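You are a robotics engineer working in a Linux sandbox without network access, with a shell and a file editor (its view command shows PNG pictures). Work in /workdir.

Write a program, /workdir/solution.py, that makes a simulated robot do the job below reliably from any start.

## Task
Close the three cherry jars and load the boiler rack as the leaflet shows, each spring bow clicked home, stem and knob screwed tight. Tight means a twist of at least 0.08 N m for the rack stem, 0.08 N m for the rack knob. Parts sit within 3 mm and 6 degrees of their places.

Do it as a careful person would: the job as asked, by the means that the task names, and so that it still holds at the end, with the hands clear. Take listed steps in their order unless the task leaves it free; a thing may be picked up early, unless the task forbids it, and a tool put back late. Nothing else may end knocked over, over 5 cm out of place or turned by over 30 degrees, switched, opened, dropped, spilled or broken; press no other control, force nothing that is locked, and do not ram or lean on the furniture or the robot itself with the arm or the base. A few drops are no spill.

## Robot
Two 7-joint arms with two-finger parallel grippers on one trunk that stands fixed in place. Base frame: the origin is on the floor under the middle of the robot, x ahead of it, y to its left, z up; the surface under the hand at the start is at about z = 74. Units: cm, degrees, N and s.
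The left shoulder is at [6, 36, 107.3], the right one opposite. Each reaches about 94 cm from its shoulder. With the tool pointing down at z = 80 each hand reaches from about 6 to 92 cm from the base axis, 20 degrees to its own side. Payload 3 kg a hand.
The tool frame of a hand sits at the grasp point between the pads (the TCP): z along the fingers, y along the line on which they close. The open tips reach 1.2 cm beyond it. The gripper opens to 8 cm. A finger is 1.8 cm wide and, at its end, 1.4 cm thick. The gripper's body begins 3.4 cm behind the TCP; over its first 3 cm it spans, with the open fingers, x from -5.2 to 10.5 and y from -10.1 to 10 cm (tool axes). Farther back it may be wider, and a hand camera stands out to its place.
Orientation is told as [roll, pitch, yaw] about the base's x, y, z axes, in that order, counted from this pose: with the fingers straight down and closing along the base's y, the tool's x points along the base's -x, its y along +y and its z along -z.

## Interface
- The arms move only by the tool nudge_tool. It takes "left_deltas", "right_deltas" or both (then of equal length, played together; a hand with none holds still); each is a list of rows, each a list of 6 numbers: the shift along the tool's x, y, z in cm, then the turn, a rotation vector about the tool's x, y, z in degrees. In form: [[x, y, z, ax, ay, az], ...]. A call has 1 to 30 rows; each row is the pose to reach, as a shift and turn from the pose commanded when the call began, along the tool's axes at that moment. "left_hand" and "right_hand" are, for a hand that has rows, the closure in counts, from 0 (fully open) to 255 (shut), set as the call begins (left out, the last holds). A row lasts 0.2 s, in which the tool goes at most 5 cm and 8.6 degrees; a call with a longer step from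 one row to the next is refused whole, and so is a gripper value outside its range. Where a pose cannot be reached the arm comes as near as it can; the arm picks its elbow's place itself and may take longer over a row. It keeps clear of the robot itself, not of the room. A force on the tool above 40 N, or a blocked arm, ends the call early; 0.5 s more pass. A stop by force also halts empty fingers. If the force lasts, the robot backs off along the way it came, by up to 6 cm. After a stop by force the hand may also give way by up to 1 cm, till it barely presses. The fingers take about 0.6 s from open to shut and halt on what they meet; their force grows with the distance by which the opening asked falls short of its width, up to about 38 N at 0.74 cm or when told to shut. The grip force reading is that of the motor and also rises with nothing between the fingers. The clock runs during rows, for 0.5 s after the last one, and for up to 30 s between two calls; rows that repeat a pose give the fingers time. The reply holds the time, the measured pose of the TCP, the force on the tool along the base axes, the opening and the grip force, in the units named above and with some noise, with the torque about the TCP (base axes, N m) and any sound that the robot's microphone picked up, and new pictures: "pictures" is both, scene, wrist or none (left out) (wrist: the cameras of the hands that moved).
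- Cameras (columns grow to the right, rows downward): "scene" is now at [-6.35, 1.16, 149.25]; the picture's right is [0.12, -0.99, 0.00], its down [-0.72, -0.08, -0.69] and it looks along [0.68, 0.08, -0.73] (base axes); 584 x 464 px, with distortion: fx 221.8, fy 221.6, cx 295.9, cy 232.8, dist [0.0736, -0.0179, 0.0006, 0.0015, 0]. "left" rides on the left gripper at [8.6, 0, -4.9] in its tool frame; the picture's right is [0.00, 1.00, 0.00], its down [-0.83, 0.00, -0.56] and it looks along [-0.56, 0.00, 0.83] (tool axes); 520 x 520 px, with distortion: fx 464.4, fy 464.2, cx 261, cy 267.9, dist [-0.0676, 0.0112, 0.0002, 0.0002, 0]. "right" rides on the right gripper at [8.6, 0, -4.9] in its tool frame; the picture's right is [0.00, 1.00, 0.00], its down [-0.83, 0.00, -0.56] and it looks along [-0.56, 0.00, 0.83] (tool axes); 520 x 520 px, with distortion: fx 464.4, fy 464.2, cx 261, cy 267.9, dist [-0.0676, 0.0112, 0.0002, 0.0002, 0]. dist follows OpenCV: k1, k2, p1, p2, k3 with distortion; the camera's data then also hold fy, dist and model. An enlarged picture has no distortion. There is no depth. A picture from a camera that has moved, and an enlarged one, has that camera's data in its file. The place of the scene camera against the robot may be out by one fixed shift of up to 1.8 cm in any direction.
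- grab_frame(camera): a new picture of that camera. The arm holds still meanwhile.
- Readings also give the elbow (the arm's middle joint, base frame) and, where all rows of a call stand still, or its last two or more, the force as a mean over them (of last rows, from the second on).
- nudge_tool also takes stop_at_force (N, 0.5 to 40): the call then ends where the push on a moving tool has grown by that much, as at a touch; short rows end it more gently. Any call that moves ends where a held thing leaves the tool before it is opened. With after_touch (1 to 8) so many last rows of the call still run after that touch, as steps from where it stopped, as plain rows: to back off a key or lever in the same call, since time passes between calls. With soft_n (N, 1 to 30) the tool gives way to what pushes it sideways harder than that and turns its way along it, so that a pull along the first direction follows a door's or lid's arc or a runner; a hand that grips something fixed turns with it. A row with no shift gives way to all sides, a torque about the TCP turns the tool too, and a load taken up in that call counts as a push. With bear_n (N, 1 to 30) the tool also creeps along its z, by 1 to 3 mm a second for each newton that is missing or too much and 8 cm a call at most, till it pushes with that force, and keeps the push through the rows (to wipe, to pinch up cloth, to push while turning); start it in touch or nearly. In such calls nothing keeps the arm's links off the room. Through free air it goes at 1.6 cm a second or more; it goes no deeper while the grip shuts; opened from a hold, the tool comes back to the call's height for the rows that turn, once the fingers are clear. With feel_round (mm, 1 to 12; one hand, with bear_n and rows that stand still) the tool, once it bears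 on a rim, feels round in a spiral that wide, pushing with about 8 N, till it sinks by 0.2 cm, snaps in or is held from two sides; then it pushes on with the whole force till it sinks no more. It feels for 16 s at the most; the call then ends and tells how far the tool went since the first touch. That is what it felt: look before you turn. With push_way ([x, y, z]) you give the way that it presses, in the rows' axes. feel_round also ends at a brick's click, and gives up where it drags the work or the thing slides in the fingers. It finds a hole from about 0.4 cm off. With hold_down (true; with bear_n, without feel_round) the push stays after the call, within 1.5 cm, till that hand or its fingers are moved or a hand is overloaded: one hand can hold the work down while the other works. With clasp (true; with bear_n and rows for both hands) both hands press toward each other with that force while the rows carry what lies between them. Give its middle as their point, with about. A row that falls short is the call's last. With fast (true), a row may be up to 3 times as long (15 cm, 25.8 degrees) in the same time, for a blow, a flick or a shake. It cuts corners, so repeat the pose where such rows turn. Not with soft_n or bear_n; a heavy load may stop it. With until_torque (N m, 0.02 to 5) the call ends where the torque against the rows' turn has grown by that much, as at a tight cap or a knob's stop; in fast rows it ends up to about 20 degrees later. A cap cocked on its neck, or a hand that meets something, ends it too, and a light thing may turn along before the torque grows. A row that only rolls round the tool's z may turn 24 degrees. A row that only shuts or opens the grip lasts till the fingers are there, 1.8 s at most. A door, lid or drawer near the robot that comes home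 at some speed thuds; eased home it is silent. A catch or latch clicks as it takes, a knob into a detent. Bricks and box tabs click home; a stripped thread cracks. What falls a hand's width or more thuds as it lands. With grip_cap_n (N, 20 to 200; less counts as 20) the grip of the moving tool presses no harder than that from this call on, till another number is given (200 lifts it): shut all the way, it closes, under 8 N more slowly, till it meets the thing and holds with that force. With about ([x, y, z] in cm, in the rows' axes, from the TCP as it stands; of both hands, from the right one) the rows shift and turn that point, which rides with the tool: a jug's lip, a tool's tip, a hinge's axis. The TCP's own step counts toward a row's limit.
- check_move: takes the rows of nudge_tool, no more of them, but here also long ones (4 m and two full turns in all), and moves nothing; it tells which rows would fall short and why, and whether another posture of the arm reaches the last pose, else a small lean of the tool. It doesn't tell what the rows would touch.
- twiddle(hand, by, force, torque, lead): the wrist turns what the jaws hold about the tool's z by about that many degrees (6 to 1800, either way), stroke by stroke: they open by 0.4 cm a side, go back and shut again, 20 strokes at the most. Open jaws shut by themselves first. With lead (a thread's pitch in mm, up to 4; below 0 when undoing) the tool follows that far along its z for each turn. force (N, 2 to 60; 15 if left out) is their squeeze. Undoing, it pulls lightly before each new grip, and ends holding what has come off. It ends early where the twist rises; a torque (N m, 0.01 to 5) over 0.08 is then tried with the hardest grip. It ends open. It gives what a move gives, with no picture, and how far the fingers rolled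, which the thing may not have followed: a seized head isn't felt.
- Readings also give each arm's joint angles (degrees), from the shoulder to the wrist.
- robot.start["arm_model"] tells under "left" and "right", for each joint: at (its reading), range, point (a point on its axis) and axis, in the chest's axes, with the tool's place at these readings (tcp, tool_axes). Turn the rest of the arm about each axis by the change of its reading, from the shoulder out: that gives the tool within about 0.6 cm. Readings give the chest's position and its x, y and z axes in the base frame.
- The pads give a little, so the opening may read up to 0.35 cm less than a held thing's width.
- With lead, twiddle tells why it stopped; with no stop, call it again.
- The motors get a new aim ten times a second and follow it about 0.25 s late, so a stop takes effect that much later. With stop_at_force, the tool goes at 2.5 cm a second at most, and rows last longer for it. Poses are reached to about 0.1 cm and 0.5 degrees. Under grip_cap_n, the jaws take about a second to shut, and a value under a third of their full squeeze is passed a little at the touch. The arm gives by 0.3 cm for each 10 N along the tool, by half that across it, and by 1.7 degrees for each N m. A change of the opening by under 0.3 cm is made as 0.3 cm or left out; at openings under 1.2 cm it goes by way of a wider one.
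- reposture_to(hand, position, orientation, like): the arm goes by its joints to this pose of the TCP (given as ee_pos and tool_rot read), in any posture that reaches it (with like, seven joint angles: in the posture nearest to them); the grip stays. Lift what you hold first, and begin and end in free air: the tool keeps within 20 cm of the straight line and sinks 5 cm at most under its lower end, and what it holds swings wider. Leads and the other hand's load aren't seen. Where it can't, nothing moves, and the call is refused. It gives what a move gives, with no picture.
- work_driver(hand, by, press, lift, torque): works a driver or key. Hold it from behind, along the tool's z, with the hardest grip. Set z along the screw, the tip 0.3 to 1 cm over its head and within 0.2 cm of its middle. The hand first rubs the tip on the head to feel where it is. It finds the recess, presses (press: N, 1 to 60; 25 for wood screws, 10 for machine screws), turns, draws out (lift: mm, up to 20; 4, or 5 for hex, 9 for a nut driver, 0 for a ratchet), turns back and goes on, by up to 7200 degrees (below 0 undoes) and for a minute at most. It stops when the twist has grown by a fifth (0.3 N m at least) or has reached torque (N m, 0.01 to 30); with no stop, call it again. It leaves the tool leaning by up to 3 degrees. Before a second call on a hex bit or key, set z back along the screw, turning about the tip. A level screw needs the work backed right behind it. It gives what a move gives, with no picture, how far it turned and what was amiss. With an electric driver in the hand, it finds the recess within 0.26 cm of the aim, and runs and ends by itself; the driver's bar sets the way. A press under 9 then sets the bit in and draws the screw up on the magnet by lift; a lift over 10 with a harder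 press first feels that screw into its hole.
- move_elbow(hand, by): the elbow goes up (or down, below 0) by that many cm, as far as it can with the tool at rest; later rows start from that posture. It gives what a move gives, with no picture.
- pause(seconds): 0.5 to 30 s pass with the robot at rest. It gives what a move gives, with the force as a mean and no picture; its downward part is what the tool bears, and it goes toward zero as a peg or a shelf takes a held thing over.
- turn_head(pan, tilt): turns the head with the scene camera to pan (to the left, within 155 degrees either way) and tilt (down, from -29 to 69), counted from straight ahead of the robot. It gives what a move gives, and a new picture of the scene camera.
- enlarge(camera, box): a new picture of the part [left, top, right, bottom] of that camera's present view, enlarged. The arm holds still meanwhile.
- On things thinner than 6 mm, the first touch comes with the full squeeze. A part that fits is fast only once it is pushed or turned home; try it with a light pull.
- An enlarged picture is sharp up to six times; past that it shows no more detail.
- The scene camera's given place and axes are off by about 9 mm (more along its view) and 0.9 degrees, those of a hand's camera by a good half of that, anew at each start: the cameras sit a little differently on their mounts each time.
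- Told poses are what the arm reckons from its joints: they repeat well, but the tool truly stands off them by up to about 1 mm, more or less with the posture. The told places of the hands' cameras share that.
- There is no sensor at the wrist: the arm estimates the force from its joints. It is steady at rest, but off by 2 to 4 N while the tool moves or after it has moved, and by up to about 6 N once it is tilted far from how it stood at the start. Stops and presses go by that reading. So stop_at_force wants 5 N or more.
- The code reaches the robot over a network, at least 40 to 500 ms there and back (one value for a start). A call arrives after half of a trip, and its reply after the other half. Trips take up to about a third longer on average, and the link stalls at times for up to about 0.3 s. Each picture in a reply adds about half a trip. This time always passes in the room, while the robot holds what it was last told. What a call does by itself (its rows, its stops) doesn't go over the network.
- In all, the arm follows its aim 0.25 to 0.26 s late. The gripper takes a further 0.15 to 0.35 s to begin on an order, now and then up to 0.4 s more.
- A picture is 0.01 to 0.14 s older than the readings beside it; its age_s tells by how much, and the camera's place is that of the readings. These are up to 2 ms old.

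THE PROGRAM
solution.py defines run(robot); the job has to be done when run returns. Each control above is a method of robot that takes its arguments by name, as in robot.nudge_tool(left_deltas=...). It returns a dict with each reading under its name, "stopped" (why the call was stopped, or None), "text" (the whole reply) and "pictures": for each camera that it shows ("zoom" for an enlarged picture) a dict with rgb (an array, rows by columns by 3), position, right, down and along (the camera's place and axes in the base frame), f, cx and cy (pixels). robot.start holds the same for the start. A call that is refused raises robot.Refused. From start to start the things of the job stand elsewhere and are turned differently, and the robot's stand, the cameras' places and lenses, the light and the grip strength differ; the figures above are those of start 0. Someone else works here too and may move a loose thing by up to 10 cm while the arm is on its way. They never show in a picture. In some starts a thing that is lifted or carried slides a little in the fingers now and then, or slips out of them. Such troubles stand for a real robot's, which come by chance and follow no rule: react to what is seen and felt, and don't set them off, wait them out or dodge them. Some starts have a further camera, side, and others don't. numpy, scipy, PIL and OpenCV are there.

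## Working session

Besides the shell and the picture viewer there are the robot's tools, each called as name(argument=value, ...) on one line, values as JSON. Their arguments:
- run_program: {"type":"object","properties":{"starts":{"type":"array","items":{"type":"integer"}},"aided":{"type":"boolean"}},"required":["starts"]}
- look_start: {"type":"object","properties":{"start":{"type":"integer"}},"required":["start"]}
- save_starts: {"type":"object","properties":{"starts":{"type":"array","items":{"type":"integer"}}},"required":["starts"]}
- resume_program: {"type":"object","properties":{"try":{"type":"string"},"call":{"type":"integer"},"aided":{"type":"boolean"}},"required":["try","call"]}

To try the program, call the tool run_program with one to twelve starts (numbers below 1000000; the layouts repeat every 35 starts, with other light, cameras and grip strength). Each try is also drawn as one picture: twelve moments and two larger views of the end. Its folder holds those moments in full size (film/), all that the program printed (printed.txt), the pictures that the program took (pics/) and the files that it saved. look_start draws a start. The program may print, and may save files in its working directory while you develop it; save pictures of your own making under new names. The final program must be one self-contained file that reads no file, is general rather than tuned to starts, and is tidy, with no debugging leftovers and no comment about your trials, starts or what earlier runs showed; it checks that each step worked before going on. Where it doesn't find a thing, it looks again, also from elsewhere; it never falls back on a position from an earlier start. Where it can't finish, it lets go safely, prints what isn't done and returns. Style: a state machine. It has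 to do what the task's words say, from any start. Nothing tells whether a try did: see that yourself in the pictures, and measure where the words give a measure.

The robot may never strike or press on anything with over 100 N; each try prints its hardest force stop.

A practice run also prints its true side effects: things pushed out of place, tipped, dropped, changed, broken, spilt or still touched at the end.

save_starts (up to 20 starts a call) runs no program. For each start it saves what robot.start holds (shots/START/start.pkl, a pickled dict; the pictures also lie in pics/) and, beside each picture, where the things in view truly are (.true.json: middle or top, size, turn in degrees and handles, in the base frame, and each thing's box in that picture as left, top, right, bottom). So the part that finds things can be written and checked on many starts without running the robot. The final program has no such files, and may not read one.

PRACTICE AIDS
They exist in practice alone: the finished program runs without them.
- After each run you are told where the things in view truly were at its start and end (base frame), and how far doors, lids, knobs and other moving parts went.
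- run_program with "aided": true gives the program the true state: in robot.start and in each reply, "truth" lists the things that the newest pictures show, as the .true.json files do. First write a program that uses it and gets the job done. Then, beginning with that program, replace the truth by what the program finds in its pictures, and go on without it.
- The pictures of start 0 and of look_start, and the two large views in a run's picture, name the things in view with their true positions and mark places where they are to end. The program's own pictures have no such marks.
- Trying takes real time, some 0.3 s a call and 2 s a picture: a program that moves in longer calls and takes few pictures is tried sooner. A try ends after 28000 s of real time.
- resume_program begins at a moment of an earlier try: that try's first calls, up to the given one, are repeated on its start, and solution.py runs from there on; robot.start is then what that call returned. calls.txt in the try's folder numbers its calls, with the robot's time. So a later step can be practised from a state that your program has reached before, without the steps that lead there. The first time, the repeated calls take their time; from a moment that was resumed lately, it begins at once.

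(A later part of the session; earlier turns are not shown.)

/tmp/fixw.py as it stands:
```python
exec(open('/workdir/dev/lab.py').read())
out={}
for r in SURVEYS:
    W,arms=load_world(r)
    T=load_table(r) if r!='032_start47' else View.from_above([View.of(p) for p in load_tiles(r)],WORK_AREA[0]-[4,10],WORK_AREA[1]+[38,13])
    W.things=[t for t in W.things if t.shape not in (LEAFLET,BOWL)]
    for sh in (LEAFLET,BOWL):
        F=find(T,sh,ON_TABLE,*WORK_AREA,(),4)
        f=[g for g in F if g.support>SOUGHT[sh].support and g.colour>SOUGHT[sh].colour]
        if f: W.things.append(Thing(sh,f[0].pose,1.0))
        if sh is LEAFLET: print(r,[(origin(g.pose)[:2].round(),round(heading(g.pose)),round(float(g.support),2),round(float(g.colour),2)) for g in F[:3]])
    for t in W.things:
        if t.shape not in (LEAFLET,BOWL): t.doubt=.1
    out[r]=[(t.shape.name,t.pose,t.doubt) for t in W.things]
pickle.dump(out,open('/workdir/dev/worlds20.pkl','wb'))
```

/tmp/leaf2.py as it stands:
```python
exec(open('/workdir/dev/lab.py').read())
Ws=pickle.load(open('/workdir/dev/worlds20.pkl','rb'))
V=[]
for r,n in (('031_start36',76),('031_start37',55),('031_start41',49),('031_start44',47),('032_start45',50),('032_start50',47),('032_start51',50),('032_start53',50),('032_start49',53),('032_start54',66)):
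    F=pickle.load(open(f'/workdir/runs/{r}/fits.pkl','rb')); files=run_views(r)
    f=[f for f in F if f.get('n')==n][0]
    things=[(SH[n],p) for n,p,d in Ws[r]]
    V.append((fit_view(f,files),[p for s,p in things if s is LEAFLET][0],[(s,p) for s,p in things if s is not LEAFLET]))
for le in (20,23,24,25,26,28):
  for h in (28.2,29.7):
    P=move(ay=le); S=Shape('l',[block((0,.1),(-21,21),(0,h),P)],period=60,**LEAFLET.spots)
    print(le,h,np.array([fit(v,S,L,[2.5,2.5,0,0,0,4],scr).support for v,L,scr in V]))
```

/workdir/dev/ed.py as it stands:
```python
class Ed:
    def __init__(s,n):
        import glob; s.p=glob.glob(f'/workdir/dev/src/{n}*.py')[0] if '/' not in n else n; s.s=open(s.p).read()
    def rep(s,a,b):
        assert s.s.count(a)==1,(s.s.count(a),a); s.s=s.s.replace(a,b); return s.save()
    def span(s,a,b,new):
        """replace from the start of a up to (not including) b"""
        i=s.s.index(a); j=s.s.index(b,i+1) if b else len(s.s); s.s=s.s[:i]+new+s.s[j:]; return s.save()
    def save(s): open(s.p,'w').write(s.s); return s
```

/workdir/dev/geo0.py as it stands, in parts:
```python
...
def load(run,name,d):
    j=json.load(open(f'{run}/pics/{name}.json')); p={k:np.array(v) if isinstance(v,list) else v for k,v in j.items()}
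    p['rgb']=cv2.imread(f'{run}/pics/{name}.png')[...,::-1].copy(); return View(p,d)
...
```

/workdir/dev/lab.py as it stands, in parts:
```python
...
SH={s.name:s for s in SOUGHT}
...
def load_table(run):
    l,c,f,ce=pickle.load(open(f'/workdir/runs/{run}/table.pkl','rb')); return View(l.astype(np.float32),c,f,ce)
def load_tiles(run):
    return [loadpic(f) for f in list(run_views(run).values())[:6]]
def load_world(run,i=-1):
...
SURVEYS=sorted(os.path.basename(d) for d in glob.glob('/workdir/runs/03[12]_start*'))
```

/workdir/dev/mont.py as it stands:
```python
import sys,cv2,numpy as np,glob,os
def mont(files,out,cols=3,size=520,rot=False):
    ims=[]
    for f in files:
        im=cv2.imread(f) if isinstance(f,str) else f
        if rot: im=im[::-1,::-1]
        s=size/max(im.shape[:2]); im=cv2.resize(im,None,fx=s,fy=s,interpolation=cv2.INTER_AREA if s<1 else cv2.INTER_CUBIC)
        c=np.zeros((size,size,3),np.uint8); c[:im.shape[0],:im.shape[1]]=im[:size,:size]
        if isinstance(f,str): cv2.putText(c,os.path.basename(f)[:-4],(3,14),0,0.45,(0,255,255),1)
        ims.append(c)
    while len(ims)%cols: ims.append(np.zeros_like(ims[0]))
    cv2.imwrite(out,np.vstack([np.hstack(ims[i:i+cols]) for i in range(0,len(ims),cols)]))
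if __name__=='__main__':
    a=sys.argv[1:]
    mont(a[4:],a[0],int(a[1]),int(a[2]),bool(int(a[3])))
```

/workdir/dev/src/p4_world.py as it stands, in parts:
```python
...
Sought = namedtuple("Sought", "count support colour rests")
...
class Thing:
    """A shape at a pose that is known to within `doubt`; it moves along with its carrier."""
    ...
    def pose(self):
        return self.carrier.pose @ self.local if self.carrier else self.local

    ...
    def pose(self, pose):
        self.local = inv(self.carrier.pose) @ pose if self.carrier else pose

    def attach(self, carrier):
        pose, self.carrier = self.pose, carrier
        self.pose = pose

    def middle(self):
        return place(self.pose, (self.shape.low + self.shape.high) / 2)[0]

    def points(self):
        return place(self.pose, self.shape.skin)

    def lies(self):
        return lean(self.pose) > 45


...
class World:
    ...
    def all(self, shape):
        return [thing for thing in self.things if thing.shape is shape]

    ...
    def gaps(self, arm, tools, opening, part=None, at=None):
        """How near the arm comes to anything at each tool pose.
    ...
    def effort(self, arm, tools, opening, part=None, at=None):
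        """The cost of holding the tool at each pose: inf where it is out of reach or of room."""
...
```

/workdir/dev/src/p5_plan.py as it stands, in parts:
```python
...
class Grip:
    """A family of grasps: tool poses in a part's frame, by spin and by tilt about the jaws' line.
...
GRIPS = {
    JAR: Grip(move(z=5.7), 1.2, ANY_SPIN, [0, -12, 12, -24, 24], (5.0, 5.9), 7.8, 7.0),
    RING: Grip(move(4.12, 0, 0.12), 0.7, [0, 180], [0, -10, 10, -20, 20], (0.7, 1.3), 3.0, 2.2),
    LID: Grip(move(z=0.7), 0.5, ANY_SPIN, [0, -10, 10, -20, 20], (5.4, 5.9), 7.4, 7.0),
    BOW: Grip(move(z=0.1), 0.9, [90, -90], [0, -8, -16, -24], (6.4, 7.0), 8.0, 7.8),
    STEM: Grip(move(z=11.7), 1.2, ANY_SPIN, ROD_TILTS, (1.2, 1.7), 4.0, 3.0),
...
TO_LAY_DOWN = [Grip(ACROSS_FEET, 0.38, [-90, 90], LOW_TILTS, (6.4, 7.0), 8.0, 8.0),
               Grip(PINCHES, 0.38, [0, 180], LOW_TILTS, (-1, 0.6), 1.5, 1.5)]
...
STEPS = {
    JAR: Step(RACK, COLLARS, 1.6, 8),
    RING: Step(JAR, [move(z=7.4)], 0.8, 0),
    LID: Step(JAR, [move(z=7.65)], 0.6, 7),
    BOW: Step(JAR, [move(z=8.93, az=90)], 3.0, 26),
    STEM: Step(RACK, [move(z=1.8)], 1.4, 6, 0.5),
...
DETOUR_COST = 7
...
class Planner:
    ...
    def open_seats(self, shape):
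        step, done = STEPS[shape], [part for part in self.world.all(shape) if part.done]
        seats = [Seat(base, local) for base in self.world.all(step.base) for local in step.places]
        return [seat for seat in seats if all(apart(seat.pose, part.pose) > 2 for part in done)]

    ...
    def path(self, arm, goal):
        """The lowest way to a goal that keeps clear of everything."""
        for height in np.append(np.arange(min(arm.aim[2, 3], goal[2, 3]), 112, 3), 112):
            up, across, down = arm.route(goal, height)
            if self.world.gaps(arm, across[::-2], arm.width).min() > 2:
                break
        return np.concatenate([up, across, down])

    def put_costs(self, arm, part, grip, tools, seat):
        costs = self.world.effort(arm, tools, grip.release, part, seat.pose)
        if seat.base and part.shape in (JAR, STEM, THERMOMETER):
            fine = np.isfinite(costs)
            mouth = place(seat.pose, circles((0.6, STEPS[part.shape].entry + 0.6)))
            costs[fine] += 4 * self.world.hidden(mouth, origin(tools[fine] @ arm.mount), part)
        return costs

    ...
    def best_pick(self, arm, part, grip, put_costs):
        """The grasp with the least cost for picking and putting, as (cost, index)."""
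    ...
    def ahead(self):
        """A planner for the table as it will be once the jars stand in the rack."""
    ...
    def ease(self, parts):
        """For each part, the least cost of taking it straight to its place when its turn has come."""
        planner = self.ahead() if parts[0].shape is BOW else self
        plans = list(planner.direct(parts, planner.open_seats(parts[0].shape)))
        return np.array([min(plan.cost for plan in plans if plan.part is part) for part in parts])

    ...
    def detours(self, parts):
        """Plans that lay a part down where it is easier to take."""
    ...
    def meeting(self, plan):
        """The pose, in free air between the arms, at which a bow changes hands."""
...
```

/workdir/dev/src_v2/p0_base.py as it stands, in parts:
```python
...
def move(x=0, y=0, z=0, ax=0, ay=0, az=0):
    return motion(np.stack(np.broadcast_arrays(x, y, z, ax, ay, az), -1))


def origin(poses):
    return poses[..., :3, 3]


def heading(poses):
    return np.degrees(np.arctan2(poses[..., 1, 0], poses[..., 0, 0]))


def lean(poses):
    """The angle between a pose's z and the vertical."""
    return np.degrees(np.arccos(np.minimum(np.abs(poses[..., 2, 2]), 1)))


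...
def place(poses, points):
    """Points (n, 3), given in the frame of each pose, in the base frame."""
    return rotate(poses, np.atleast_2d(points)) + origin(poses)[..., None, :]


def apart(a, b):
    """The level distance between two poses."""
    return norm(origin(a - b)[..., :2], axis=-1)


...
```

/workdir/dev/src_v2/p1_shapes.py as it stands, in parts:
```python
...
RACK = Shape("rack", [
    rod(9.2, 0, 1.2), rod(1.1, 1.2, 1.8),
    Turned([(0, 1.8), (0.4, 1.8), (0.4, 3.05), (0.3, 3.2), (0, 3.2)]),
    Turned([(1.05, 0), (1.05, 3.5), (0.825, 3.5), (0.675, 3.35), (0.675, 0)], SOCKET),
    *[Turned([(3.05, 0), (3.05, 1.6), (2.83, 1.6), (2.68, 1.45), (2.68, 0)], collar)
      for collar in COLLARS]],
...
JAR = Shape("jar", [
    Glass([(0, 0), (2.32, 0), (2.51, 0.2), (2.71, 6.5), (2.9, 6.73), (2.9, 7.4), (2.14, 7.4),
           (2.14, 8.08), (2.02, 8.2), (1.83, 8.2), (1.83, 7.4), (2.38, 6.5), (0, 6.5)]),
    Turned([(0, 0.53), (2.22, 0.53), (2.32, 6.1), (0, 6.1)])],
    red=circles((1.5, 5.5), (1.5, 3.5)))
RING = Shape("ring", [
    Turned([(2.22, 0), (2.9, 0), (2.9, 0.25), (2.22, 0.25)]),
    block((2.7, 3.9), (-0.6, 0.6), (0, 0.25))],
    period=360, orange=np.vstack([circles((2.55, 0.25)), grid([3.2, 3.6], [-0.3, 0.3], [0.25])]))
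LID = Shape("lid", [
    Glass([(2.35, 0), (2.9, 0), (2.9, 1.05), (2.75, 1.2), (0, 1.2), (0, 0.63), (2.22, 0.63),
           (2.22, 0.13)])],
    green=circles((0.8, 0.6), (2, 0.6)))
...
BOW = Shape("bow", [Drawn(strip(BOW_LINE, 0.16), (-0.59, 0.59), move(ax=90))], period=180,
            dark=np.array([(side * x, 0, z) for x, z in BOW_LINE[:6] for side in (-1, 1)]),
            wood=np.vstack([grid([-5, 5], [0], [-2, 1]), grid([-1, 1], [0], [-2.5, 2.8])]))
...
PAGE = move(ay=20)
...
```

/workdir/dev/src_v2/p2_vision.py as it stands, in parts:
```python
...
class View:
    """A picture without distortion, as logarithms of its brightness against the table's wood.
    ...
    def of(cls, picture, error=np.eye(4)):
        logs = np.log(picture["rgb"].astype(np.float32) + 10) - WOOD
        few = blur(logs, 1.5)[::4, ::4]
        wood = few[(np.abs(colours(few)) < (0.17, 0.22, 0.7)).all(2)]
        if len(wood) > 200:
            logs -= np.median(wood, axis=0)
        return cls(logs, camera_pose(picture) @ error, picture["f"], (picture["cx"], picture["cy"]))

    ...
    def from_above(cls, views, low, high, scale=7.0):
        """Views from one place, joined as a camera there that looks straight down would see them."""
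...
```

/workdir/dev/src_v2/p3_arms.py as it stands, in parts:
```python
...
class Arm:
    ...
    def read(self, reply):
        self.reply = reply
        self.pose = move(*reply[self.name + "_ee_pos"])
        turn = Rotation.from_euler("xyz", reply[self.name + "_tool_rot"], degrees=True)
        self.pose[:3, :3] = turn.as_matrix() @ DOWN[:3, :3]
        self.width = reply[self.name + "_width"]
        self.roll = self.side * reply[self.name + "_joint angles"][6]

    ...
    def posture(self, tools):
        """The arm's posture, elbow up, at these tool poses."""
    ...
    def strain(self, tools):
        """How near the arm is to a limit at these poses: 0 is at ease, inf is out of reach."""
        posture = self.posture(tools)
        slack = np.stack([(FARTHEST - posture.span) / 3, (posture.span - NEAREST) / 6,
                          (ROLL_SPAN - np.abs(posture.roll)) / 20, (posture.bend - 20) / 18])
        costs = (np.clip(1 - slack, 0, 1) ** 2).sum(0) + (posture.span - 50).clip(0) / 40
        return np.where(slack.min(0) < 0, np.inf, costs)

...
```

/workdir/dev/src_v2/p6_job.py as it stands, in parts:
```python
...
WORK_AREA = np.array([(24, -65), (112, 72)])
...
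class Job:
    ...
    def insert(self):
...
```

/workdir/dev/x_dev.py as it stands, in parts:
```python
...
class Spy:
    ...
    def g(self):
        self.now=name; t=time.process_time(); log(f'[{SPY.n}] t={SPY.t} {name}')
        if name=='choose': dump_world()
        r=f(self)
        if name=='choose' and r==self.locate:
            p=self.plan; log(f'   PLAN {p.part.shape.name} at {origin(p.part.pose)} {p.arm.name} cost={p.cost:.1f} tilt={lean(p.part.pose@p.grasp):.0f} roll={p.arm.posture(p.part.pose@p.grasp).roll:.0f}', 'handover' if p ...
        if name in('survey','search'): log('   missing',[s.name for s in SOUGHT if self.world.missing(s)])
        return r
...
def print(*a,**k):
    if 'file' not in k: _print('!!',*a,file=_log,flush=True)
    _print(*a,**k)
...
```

```bash
cd /workdir; sed -i 's/for le in (20,23,24,25,26,28):/for le in (28,29,30,31,33):/; s/for h in (28.2,29.7):/for h in (29.7,30.5):/' /tmp/leaf2.py; python3 /tmp/leaf2.py
```

```text
28 29.7 [0.79 0.75 0.69 0.77 0.76 0.81 0.81 0.81 0.88 0.79]
28 30.5 [0.82 0.77 0.7  0.8  0.86 0.82 0.83 0.84 0.82 0.8 ]
29 29.7 [0.78 0.68 0.74 0.7  0.77 0.71 0.8  0.77 0.85 0.79]
29 30.5 [0.81 0.68 0.78 0.73 0.88 0.73 0.84 0.78 0.96 0.8 ]
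30 29.7 [0.84 0.83 0.85 0.83 0.72 0.89 0.82 0.84 0.82 0.63]
30 30.5 [0.9  0.9  0.91 0.92 0.77 0.94 0.88 0.88 0.94 0.67]
31 29.7 [0.84 0.78 0.74 0.74 0.84 0.79 0.81 0.85 0.85 0.84]
31 30.5 [0.88 0.81 0.77 0.82 0.91 0.85 0.88 0.9  0.8  0.89]
33 29.7 [0.72 0.62 0.65 0.63 0.78 0.7  0.71 0.73 0.8  0.72]
33 30.5 [0.76 0.65 0.71 0.69 0.83 0.76 0.76 0.79 0.79 0.75]
```

```bash
cd /workdir; python3 - <<'E'
import sys; sys.path.insert(0,'/workdir/dev')
from ed import Ed
Ed('p1').rep("PAGE = move(ay=20)","PAGE = move(ay=30)").rep("(0, 28.2), PAGE","(0, 30.5), PAGE")
Ed('p4').rep("LEAFLET: Sought(1, 0.25, 0.4,","LEAFLET: Sought(1, 0.3, 0.3,")
E
python3 /tmp/fixw.py | sed 's/array//g'
```

```text
031_start35 [(([82., 11.]), 6, 0.59, 0.69), (([90., 10.]), 6, 0.35, 0.46), (([107.,  17.]), 5, 0.31, 0.42)]
031_start36 [(([89., 10.]), -1, 0.61, 0.67), (([89.,  4.]), 0, 0.42, 0.4), (([96.,  9.]), 0, 0.35, 0.41)]
031_start37 [(([89.,  2.]), -7, 0.75, 0.72), (([88.,  3.]), -7, 0.71, 0.76), (([87., -3.]), -7, 0.45, 0.39)]
031_start38 [(([78., 14.]), -3, 0.47, 0.74), (([81., 15.]), -2, 0.57, 0.4), (([92., 18.]), -4, 0.4, 0.23)]
031_start39 [(([ 81., -14.]), 6, 0.9, 0.75), (([ 84., -13.]), 2, 0.35, 0.56), (([ 96., -12.]), 6, 0.42, 0.24)]
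031_start40 [(([84., 16.]), -1, 0.69, 0.74), (([87., 16.]), -1, 0.6, 0.43), (([84., 10.]), -1, 0.45, 0.39)]
031_start41 [(([91., 20.]), -15, 0.82, 0.73), (([93., 26.]), -15, 0.5, 0.38), (([94., 31.]), -15, 0.51, 0.31)]
031_start42 [(([98., 10.]), 10, 0.81, 0.74), (([100.,  -1.]), 10, 0.59, 0.3), (([100.,  12.]), -5, 0.29, 0.6)]
031_start43 [(([90., -1.]), 1, 0.96, 0.81), (([92., -2.]), 1, 0.47, 0.76), (([90., -5.]), 1, 0.43, 0.44)]
031_start44 [(([98.,  2.]), 4, 0.76, 0.69), (([98., -4.]), 4, 0.48, 0.38), (([97., 17.]), 5, 0.49, 0.32)]
032_start45 [(([83., 23.]), 7, 0.87, 0.74), (([107.,  31.]), 8, 0.35, 0.41), (([91., 35.]), -33, 0.28, 0.42)]
032_start46 [(([85., -2.]), 1, 0.79, 0.71), (([86., -4.]), 9, 0.31, 0.6), (([84., 12.]), 1, 0.36, 0.4)]
032_start47 [(([90., 14.]), -4, 0.86, 0.7), (([93., 14.]), -4, 0.44, 0.49), (([89.,  1.]), -4, 0.44, 0.38)]
032_start48 [(([91., 11.]), 6, 0.96, 0.78), (([91.,  6.]), 6, 0.44, 0.45), (([ 97., -20.]), 14, 0.34, 0.28)]
032_start49 [(([79., 11.]), 0, 0.55, 0.73), (([86., 10.]), 0, 0.37, 0.36), (([78., 22.]), 0, 0.36, 0.28)]
032_start50 [(([89., -1.]), -8, 0.82, 0.76), (([89.,  3.]), -8, 0.49, 0.4), (([ 87., -11.]), -8, 0.57, 0.29)]
032_start51 [(([89., 24.]), 14, 0.7, 0.75), (([90., 20.]), 14, 0.49, 0.41), (([95., 26.]), 14, 0.43, 0.42)]
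032_start52 [(([87.,  4.]), 8, 0.7, 0.76), (([86.,  8.]), 8, 0.48, 0.42), (([94.,  3.]), 8, 0.42, 0.45)]
032_start53 [(([94., -0.]), 7, 0.83, 0.71), (([93., -0.]), 8, 0.74, 0.73), (([101.,  -1.]), 7, 0.32, 0.41)]
032_start54 [(([80.,  3.]), 3, 0.49, 0.69), (([87.,  3.]), 4, 0.4, 0.51), (([ 85., -29.]), 11, 0.26, 0.32)]
```

```bash
cd /workdir; python3 - <<'E'
import sys; sys.path.insert(0,'/workdir/dev')
from ed import Ed
Ed('p4').rep("LEAFLET: Sought(1, 0.3, 0.3,","LEAFLET: Sought(1, 0.33, 0.5,")
e=Ed('p5')
e.rep('''    def best_spin(self, plan):''','''    def clearing(self):
        """A plan that takes a bow out of a corner before the jars hem it in, if one is needed."""
        bows = [bow for bow in self.world.all(BOW) if bow.lies()]
        awkward = [bow for bow, cost in zip(bows, self.ease(bows) if bows else ()) if cost > DETOUR_COST]
        plans = [plan for plan in self.detours(awkward) if plan.cost < 3 * DETOUR_COST]
        return min(plans, key=lambda plan: plan.cost, default=None)

    def best_spin(self, plan):''')
E
cat > dev/plansim.py <<'E'
exec(open('/workdir/dev/lab.py').read())
Ws=pickle.load(open('/workdir/dev/worlds20.pkl','rb'))
def world_of(r):
    _,arms=load_world(r); W=World(); W.things=[Thing(SH[n],p,min(d,.3)) for n,p,d in Ws[r]]
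    for a in arms: a.pose=a.aim=a.park; a.roll=a.mid_roll+a.posture(a.park).roll
    P=Planner(W,arms)
    P.table=load_table(r) if r!='032_start47' else View.from_above([View.of(p) for p in load_tiles(r)],WORK_AREA[0]-[4,10],WORK_AREA[1]+[38,13])
    return W,P
def sim(W,P):
    out=[]; t0=time.time()
    for k in range(30):
        sh=next((s for s in STEPS if any(not p.done for p in W.all(s))),None)
        if sh is None: break
        plan=(sh is JAR and P.clearing()) or P.plan([p for p in W.all(sh) if not p.done],P.open_seats(sh))
        tag=plan.part.shape.name[:1]+plan.arm.name[0].upper()
        if np.isinf(plan.cost):
            out.append(f'!!{sh.name}@{origin(plan.part.pose)[:2].round()}'); plan.part.done=True; plan.part.pose=move(0,0,0); continue
        part=plan.part; tilt=lean(part.pose@plan.grasp)
        part.carrier,part.local=plan.arm,inv(plan.grasp)
        if plan.then:
            m=P.meeting(plan); c=sum(W.effort(e.arm,(m@e.grasp)[None],8)[0] for e in (plan,plan.then))
            if c>2: tag+=f'(meet{c:.0f})'
            cost=plan.cost; plan=plan.then._replace(cost=cost); part.carrier,part.local=plan.arm,inv(plan.grasp)
        seat=P.best_spin(plan); part.carrier=None; part.pose=seat.pose
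        if seat.base: part.attach(seat.base); part.done=True
        else: tag='['+tag+('p' if plan.grip is TO_LAY_DOWN[1] else 'f')+']'
        if plan.cost>3.5 or not seat.base: out.append(f'{tag}{plan.cost:.0f}'+(f'/{tilt:.0f}' if tilt>1 else ''))
    return ' '.join(out)+f'  ({time.time()-t0:.0f}s)'
if __name__=='__main__':
    for r in SURVEYS[int(sys.argv[1])::2]: print(r[-2:],sim(*world_of(r)),flush=True)
E
(OMP_NUM_THREADS=1 python3 dev/plansim.py 0 > /tmp/a0 2>&1 &  OMP_NUM_THREADS=1 python3 dev/plansim.py 1 > /tmp/a1 2>&1; wait); sort /tmp/a0 /tmp/a1
```

```text
                                                        ~~~^^^^^^^^^^^^^^
                                         ~~~~~~^^^^^^^^^^^^^^^^^^^^^^^^^^^^^^^^^^^^^^^^^^^^^^^^^^^^^^^
                        ~~~~~~~~~~~~~~^^^^^^^^^^^^^^^^^^^^^^^^^^^^
           ~~~~~~~~~^^^
    costs, best_seats = self.best_puts(arm, parts[0], grip, seats)
    for r in SURVEYS[int(sys.argv[1])::2]: print(r[-2:],sim(*world_of(r)),flush=True)
    plan=(sh is JAR and P.clearing()) or P.plan([p for p in W.all(sh) if not p.done],P.open_seats(sh))
    plans = list(self.direct(parts, seats))
    return costs.min(0), np.array(seats)[costs.argmin(0)]
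    return umr_minimum(a, axis, None, out, keepdims, initial, where)
  File "/workdir/dev/plansim.py", line 14, in sim
  File "/workdir/dev/plansim.py", line 30, in <module>
  File "/workdir/dev/src/p5_plan.py", line 123, in best_puts
  File "/workdir/dev/src/p5_plan.py", line 138, in direct
  File "/workdir/dev/src/p5_plan.py", line 192, in plan
35 [bRp]8 rL4 rL4  (23s)
36 [bRp]9/15 rL4 rL6 !!bow@[ 86. -19.]  (39s)
37 [bRp]8 [bRp]12/30 rL4 rR8/10  (26s)
38 [bLp]8 [bRp]10 rL4 rL4  (32s)
39 rL4 rL4 rR8/20 bR4  (16s)
40 rL4 !!bow@[ 87. -14.] !!bow@[80. -3.]  (48s)
41 rL4 rR4 rR5/10  (17s)
42 [bRf]15/45 rL4 rR4 rR4 !!bow@[ 92. -26.]  (35s)
43 rL4 rR5/10 bR4  (14s)
44 [bRp]9 rL4 rR4 rR4 tL4/30  (23s)
45 jL4/24 rL4 !!bow@[89. -6.]  (30s)
46 [bRp]8 rL4 rR5/10 !!ring@[ 62. -39.] [bLf]8 [bLf]8 [bLp]8 [bLp]8 [bLp]8 [bLp]8 [bLp]8 [bLp]8 [bLp]8 [bLp]8 [bLp]8 [bLp]8 [bLp]8 [bLp]8 [bLp]8 [bLp]8 [bLp]8 [bLp]8  (224s)
48 [bRp]8 rL4 rL4  (34s)
50 [bLp]8 rL4 rR5/10  (43s)
52 [bRp]11/15 rL4 rL4 bR5  (36s)
54 [bRp]9 rL4 rR5/10 rL5/10  (34s)
Traceback (most recent call last):
ValueError: zero-size array to reduction operation minimum which has no identity
```

```bash
cd /workdir; cat > /tmp/cov.py <<'E'
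__name__='x'
exec(open('/workdir/dev/plansim.py').read())
def pinch(L): 
    L=np.array(L,float); L=np.unique(np.vstack([L,L*[-1,1,-1]+0.0]),axis=0)
    return move(L[:,0],.6,L[:,1],ax=-90)@move(az=-L[:,2])
P0=[(0,0,0),(3.29,-1.15,87)]; P1=P0+[(.85,.17,22.5)]; P2=P1+[(3.62,-3.3,-57)]
T0=[0,-15,15,30,45]; T1=[0,-10,-18,10,18,26,35,45]
fam={'p0t0':(P0,T0),'p0t1':(P0,T1),'p1t1':(P1,T1),'p2t1':(P2,T1)}
G={k:Grip(pinch(p),.98,[0,180],t,(-1,.6),1.5,1.5) for k,(p,t) in fam.items()}
if 1:
  # picture of the pinches
  im=np.full((500,1400,3),255,np.uint8)
  for i,at in enumerate(pinch(P2)):
    o=np.array([180+(i%4)*340,90+(i//4)*250]); px=lambda p:(o+p[:,[0,2]]*[30,-30]).astype(np.int32)
    cv2.polylines(im,[px(np.insert(BOW.solids[0].outline,1,0,axis=1))],True,(0,0,0))
    for s in (1,-1): cv2.polylines(im,[px(place(at,[(-.9,s*.75,0),(.9,s*.75,0),(.9,s*2.15,0),(-.9,s*2.15,0)]))],True,(0,0,255))
  cv2.imwrite('/tmp/w.png',im)
for r in SURVEYS:
    W,P=world_of(r)
    for b in W.all(BOW):
        c={k:min(P.best_pick(a,b,g,0)[0] for a in P.arms) for k,g in G.items()}
        if c['p0t0']>4: print(r[-2:],origin(b.pose)[:2],round(heading(b.pose)),{k:round(float(v),1) for k,v in c.items()})
E
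python3 /tmp/cov.py
```

```text
36 [ 85.69 -18.8 ] -138 {'p0t0': inf, 'p0t1': inf, 'p1t1': 3.0, 'p2t1': 3.0}
37 [ 92.94 -33.83] 8 {'p0t0': 5.2, 'p0t1': inf, 'p1t1': 5.0, 'p2t1': 5.0}
39 [ 68.9 -17.6] 178 {'p0t0': inf, 'p0t1': inf, 'p1t1': inf, 'p2t1': inf}
40 [ 87.08 -13.7 ] 25 {'p0t0': inf, 'p0t1': inf, 'p1t1': inf, 'p2t1': inf}
40 [79.8  -3.15] -97 {'p0t0': inf, 'p0t1': inf, 'p1t1': inf, 'p2t1': inf}
42 [ 91.51 -25.64] 39 {'p0t0': inf, 'p0t1': inf, 'p1t1': inf, 'p2t1': inf}
42 [82.19 -1.67] -32 {'p0t0': inf, 'p0t1': 9.2, 'p1t1': 9.2, 'p2t1': 9.2}
45 [89.03 -5.7 ] 128 {'p0t0': inf, 'p0t1': inf, 'p1t1': inf, 'p2t1': 2.9}
51 [85.64 -9.03] -123 {'p0t0': 7.8, 'p0t1': inf, 'p1t1': inf, 'p2t1': inf}
```

View /tmp/w.png

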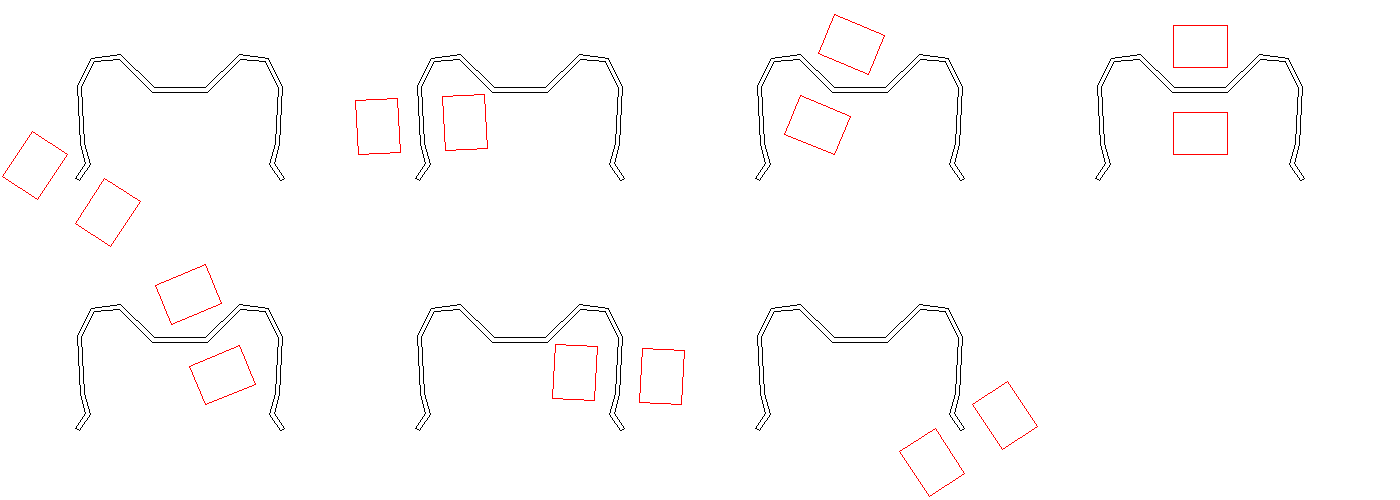

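```bash
cd /workdir; cat > /tmp/cov2.py <<'E'
__name__='x'
exec(open('/workdir/dev/plansim.py').read())
def pinch(L): 
    L=np.array(L,float); L=np.unique(np.vstack([L,L*[-1,1,-1]+0.0]),axis=0)
    return move(L[:,0],.6,L[:,1],ax=-90)@move(az=-L[:,2])
P2=[(0,0,0),(3.29,-1.15,87),(.85,.17,22.5),(3.62,-3.3,-57)]
T=np.arange(-20,50,4); g=Grip(pinch(P2),.98,[0,180],T,(-1,.6),1.5,1.5)
for r,xy in (('031_start40',(87,-14)),('031_start40',(80,-3)),('031_start42',(91,-25)),('031_start42',(82,-2)),('032_start51',(86,-9)),('031_start37',(93,-34))):
    W,P=world_of(r); b=min(W.all(BOW),key=lambda b:norm(origin(b.pose)[:2]-xy)); rows=[]
    for a in P.arms:
        tools=b.pose@g.poses; po=a.posture(tools)
        for i,j in zip(*np.nonzero(po.span<72)):
            gs={}
            for t in W.things:
                if t is b or apart(t.pose,b.pose)>40: continue
                w=World(); w.things=[t]; gs[t.shape.name]=min(gs.get(t.shape.name,9),w.gaps(a,tools[i,j][None],1.5)[0]+t.doubt*0)
            k=min(gs,key=gs.get); rows.append((round(gs[k],2),k,a.name,int(i),int(T[j]),round(po.span[i,j],1),round(po.roll[i,j]),round(po.bend[i,j])))
    print(r,xy); 
    for x in sorted(rows,reverse=True)[:7]: print('   ',*x)
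E
python3 /tmp/cov2.py
```

```text
031_start40 (87, -14)
    0.26 leaflet right 9 48 67.3 11 7
    0.21 bow right 7 48 66.5 -71 6
    0.2 bowl right 7 44 66.6 -87 6
    0.08 bowl right 7 40 66.9 -134 6
    0.05 leaflet right 9 44 67.5 32 7
    -0.1 bow stand right 1 48 65.4 18 38
    -0.12 leaflet right 9 40 67.8 65 9
031_start40 (80, -3)
    0.4 bow stand right 11 -4 70.9 -72 56
    -0.1 bow stand right 11 -8 69.8 -74 48
    -0.1 bow stand right 11 -12 68.7 -76 41
    -0.1 bow stand right 11 -16 67.7 -80 34
    -0.1 bow stand right 11 -20 66.7 -85 29
    -0.1 bow stand right 10 48 63.1 9 19
    -0.1 bow stand right 10 44 63.3 20 16
031_start42 (91, -25)
    0.26 bow stand right 9 24 72.0 148 41
    0.23 bow stand right 2 20 71.9 60 57
    0.06 bow stand right 9 28 71.2 151 29
    0.05 bow stand right 5 40 71.9 -139 51
    0.03 bow stand right 7 28 71.4 -174 37
    0.01 bow stand right 5 44 71.7 -132 49
    -0.01 bow stand right 5 48 71.5 -127 49
031_start42 (82, -2)
    1.66 jar left 9 24 71.6 -176 40
    1.47 bow stand right 3 28 67.9 -170 26
    1.3 jar right 3 24 68.6 -177 30
    1.19 bow stand right 3 32 67.3 -160 22
    0.99 jar right 3 20 69.4 177 36
    0.92 bow stand right 3 36 66.7 -148 20
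    0.85 jar left 9 28 70.8 178 33
032_start51 (86, -9)
    0.47 bow stand right 8 12 71.6 154 50
    0.34 bow stand right 10 12 71.6 81 55
    0.29 bow stand right 8 16 70.5 156 41
    0.29 bow stand right 6 20 71.3 -174 45
    0.21 bow stand right 0 40 71.8 90 23
    0.19 bow stand right 10 16 70.9 76 49
    0.12 bow stand right 8 20 69.5 159 33
031_start37 (93, -34)
    2.52 ring right 9 32 71.6 104 28
    2.06 ring right 9 36 71.0 96 21
    1.9 bowl right 7 36 69.9 154 14
    1.67 bowl right 7 32 70.5 149 21
    1.59 ring right 9 40 70.6 85 16
    1.59 ring right 7 40 69.5 167 8
    1.45 bowl right 7 28 71.2 146 28
```

```bash
cd /workdir; cat > /tmp/cov3.py <<'E'
__name__='x'
exec(open('/workdir/dev/plansim.py').read())
def pinch(L): 
    L=np.array(L,float); L=np.unique(np.vstack([L,L*[-1,1,-1]+0.0]),axis=0)
    return move(L[:,0],.6,L[:,1],ax=-90)@move(az=-L[:,2])
P0=[(0,0,0),(3.29,-1.15,87)]; P1=P0+[(.85,.17,22.5)]; P2=P1+[(3.62,-3.3,-57)]
T=[0,-6,-12,-18,6,12,18,24,30,36,42]
def fam(P,depths=(.98,),leans=(0,),spins=(0,)):
    return np.concatenate([Grip((pinch(P)[:,None]@move(az=spins)[None]).reshape(-1,4,4)@move(ax=l),d,[0,180],T,0,0,0).poses.reshape(-1,4,4) for d in depths for l in leans])
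G={'base':fam(P2),'shallow':fam(P2,(.55,)),'sh+lean':fam(P2,(.55,),(0,-7,7)),'sh+spin':fam(P2,(.55,),(0,),(0,-9,9)),'sh+both':fam(P2,(.55,),(0,-7,7),(0,-9,9)),'P1both':fam(P1,(.55,),(0,-7,7),(0,-9,9))}
rng=np.random.default_rng(int(sys.argv[1])); R=[]
def cost(W,P,b,poses):
    best=np.inf
    for a in P.arms:
        tools=b.pose@poses; s=np.maximum(a.strain(tools),a.strain(move(z=5)@tools)); o=np.argsort(s); o=o[np.isfinite(s[o])]
        for k in range(0,len(o),30):
            if s[o[k]]>=best or best<4: break
            best=min(best,W.effort(a,tools[o[k:k+30]],1.5,b,b.pose).min())
    return best
for r in SURVEYS[int(sys.argv[1])::2]:
    W,P=world_of(r)
    for b in W.all(BOW):
        p0=b.pose; mid=b.middle()
        if mid[0]<72: continue
        tree=cKDTree(np.vstack([t.points() for t in W.things if t is not b]))
        for k in range(5):
            if k:
              for _ in range(50):
                b.pose=move(*(mid+[*rng.uniform(-1.5,1.5,2),0]),az=rng.uniform(0,360))@move(*-mid)@p0
                if tree.query(b.points())[0].min()>1.0: break
            c=[cost(W,P,b,G['base'])]
            c+=[cost(W,P,b,g) if c[0]>6 else c[0] for g in list(G.values())[1:]]; R.append(c)
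            if max(c)>6: print(r[-2:],k,b.middle()[:2].round(),np.round(c,1),flush=True)
        b.pose=p0
R=np.array(R); print(len(R),dict(zip(G,np.isinf(R).sum(0))))
E
time (OMP_NUM_THREADS=1 python3 /tmp/cov3.py 0 > /tmp/a0 2>&1 &  OMP_NUM_THREADS=1 python3 /tmp/cov3.py 1 > /tmp/a1 2>&1; wait); cat /tmp/a0 /tmp/a1
```

```text
51 0 [ 86. -10.] [inf inf 3.3 2.4 3.1 3.1]
51 4 [87. -8.] [inf 5.7 4.4 3.3 3.3 4.4]
90 {'base': np.int64(2), 'shallow': np.int64(1), 'sh+lean': np.int64(0), 'sh+spin': np.int64(0), 'sh+both': np.int64(0), 'P1both': np.int64(0)}
40 0 [ 87. -13.] [inf inf 2.9 6.9 1.7 1.5]
40 1 [ 87. -13.] [inf inf 2.1 2.  2.2 2.2]
40 0 [81. -3.] [inf 2.7 3.7 1.7 2.3 2.3]
40 1 [80. -3.] [inf 2.7 3.6 2.7 3.7 3.7]
40 2 [80. -5.] [inf 2.9 3.4 2.7 3.4 3.4]
40 3 [82. -5.] [inf 5.5 5.5 3.3 3.3 3.3]
42 0 [ 91. -25.] [inf 6.1 2.1 2.3 1.9 1.9]
42 3 [ 92. -26.] [inf 2.4 1.9 2.2 1.8 1.8]
90 {'base': np.int64(8), 'shallow': np.int64(2), 'sh+lean': np.int64(0), 'sh+spin': np.int64(0), 'sh+both': np.int64(0), 'P1both': np.int64(0)}
real	0m56.855s
user	1m19.358s
sys	0m4.056s
```

```bash
cd /workdir; python3 - <<'E'
import json
for s in range(20):
    T=json.load(open(f'shots/{s}/pics/000_scene.true.json'))
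    T=T if isinstance(T,list) else T['things']
    print(s,[ (t['centre'][:2],t['yaw']) for t in T if t['name']=='boiler rack'],end='; ')
E
cat > /tmp/r46.py <<'E'
__name__='x'
exec(open('/workdir/dev/plansim.py').read())
W,P=world_of('032_start46'); print(origin(W.all(RACK)[0].pose),heading(W.all(RACK)[0].pose))
A=P.ahead()
for sh in (RING,LID,BOW):
  g=GRIPS[sh]; part=W.all(sh)[0]
  for s in A.open_seats(sh):
    for a in P.arms:
        if sh is not BOW: A.world.things=[t for t in A.world.things if t.shape is not LID]
        else: A=P.ahead()
        c=A.put_costs(a,part,g,s.pose@g.poses,s); print(sh.name,origin(s.pose)[:2],a.name,c.min(0) if sh is LID else c.tolist().__repr__()[:0] or c.round(1).ravel())
E
python3 /tmp/r46.py
```

```text
0 [([57.9, 3.7], 179.0)]; 1 [([61.4, 6.9], 97.0)]; 2 [([55.5, 5.4], 171.0)]; 3 [([56.4, 13.5], -99.0)]; 4 [([64.5, -3.9], -18.0)]; 5 [([64.9, 14.2], -164.0)]; 6 [([53.3, 22.2], -62.0)]; 7 [([55.9, 10.7], -153.0)]; 8 [([54.8, 2.7], -39.0)]; 9 [([60.7, 6.4], 78.0)]; 10 [([59.0, 13.1], -98.0)]; 11 [([71.3, -3.0], -4.0)]; 12 [([69.6, 0.0], 1.0)]; 13 [([72.3, 15.1], -110.0)]; 14 [([61.2, 7.2], -4.0)]; 15 [([60.1, 5.5], 11.0)]; 16 [([69.1, 14.2], 170.0)]; 17 [([61.6, 7.1], 178.0)]; 18 [([56.4, -4.0], -151.0)]; 19 [([42.3, 10.8], -86.0)]; [71.36 -2.79 74.  ] 25.55173456294674
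ring [71.79  2.79] left [inf inf inf inf inf inf 2.  inf 3.7 inf]
ring [71.79  2.79] right [inf 1.2 inf 1.8 inf inf inf inf inf inf]
ring [66.31 -5.2 ] left [0.9 1.  0.8 1.8 0.8 0.9 0.8 1.  0.8 1.3]
ring [66.31 -5.2 ] right [0.7 0.9 1.3 1.8 inf 0.7 1.3 0.9 inf 1.2]
ring [75.98 -5.96] left [inf inf inf 2.4 inf inf inf inf inf 2. ]
ring [75.98 -5.96] right [1.3 1.1 inf 1.8 inf 1.3 inf 1.1 inf 1.3]
lid [71.79  2.79] left [0.38 0.37 0.37 0.36 0.36]
lid [71.79  2.79] right [0.44 0.39 0.47 0.56 0.52]
lid [66.31 -5.2 ] left [0.36 0.29 0.29 0.27 0.27]
lid [66.31 -5.2 ] right [0.22 0.25 0.25 0.25 0.25]
lid [75.98 -5.96] left [ inf 0.57 0.59 0.75 0.44]
lid [75.98 -5.96] right [0.44 0.39 0.37 0.45 0.34]
bow [71.79  2.79] left [inf inf inf inf inf inf inf inf]
bow [71.79  2.79] right [inf inf inf inf 0.4 0.4 0.8 2.2]
bow [66.31 -5.2 ] left [0.4 0.3 0.3 0.3 0.4 0.4 0.8 2.5]
bow [66.31 -5.2 ] right [0.2 0.3 inf inf 0.2 0.3 0.8 2.3]
bow [75.98 -5.96] left [inf inf inf inf inf 0.8 0.8 2.7]
bow [75.98 -5.96] right [0.4 0.6 1.3 inf 0.4 0.4 0.8 2.2]
```

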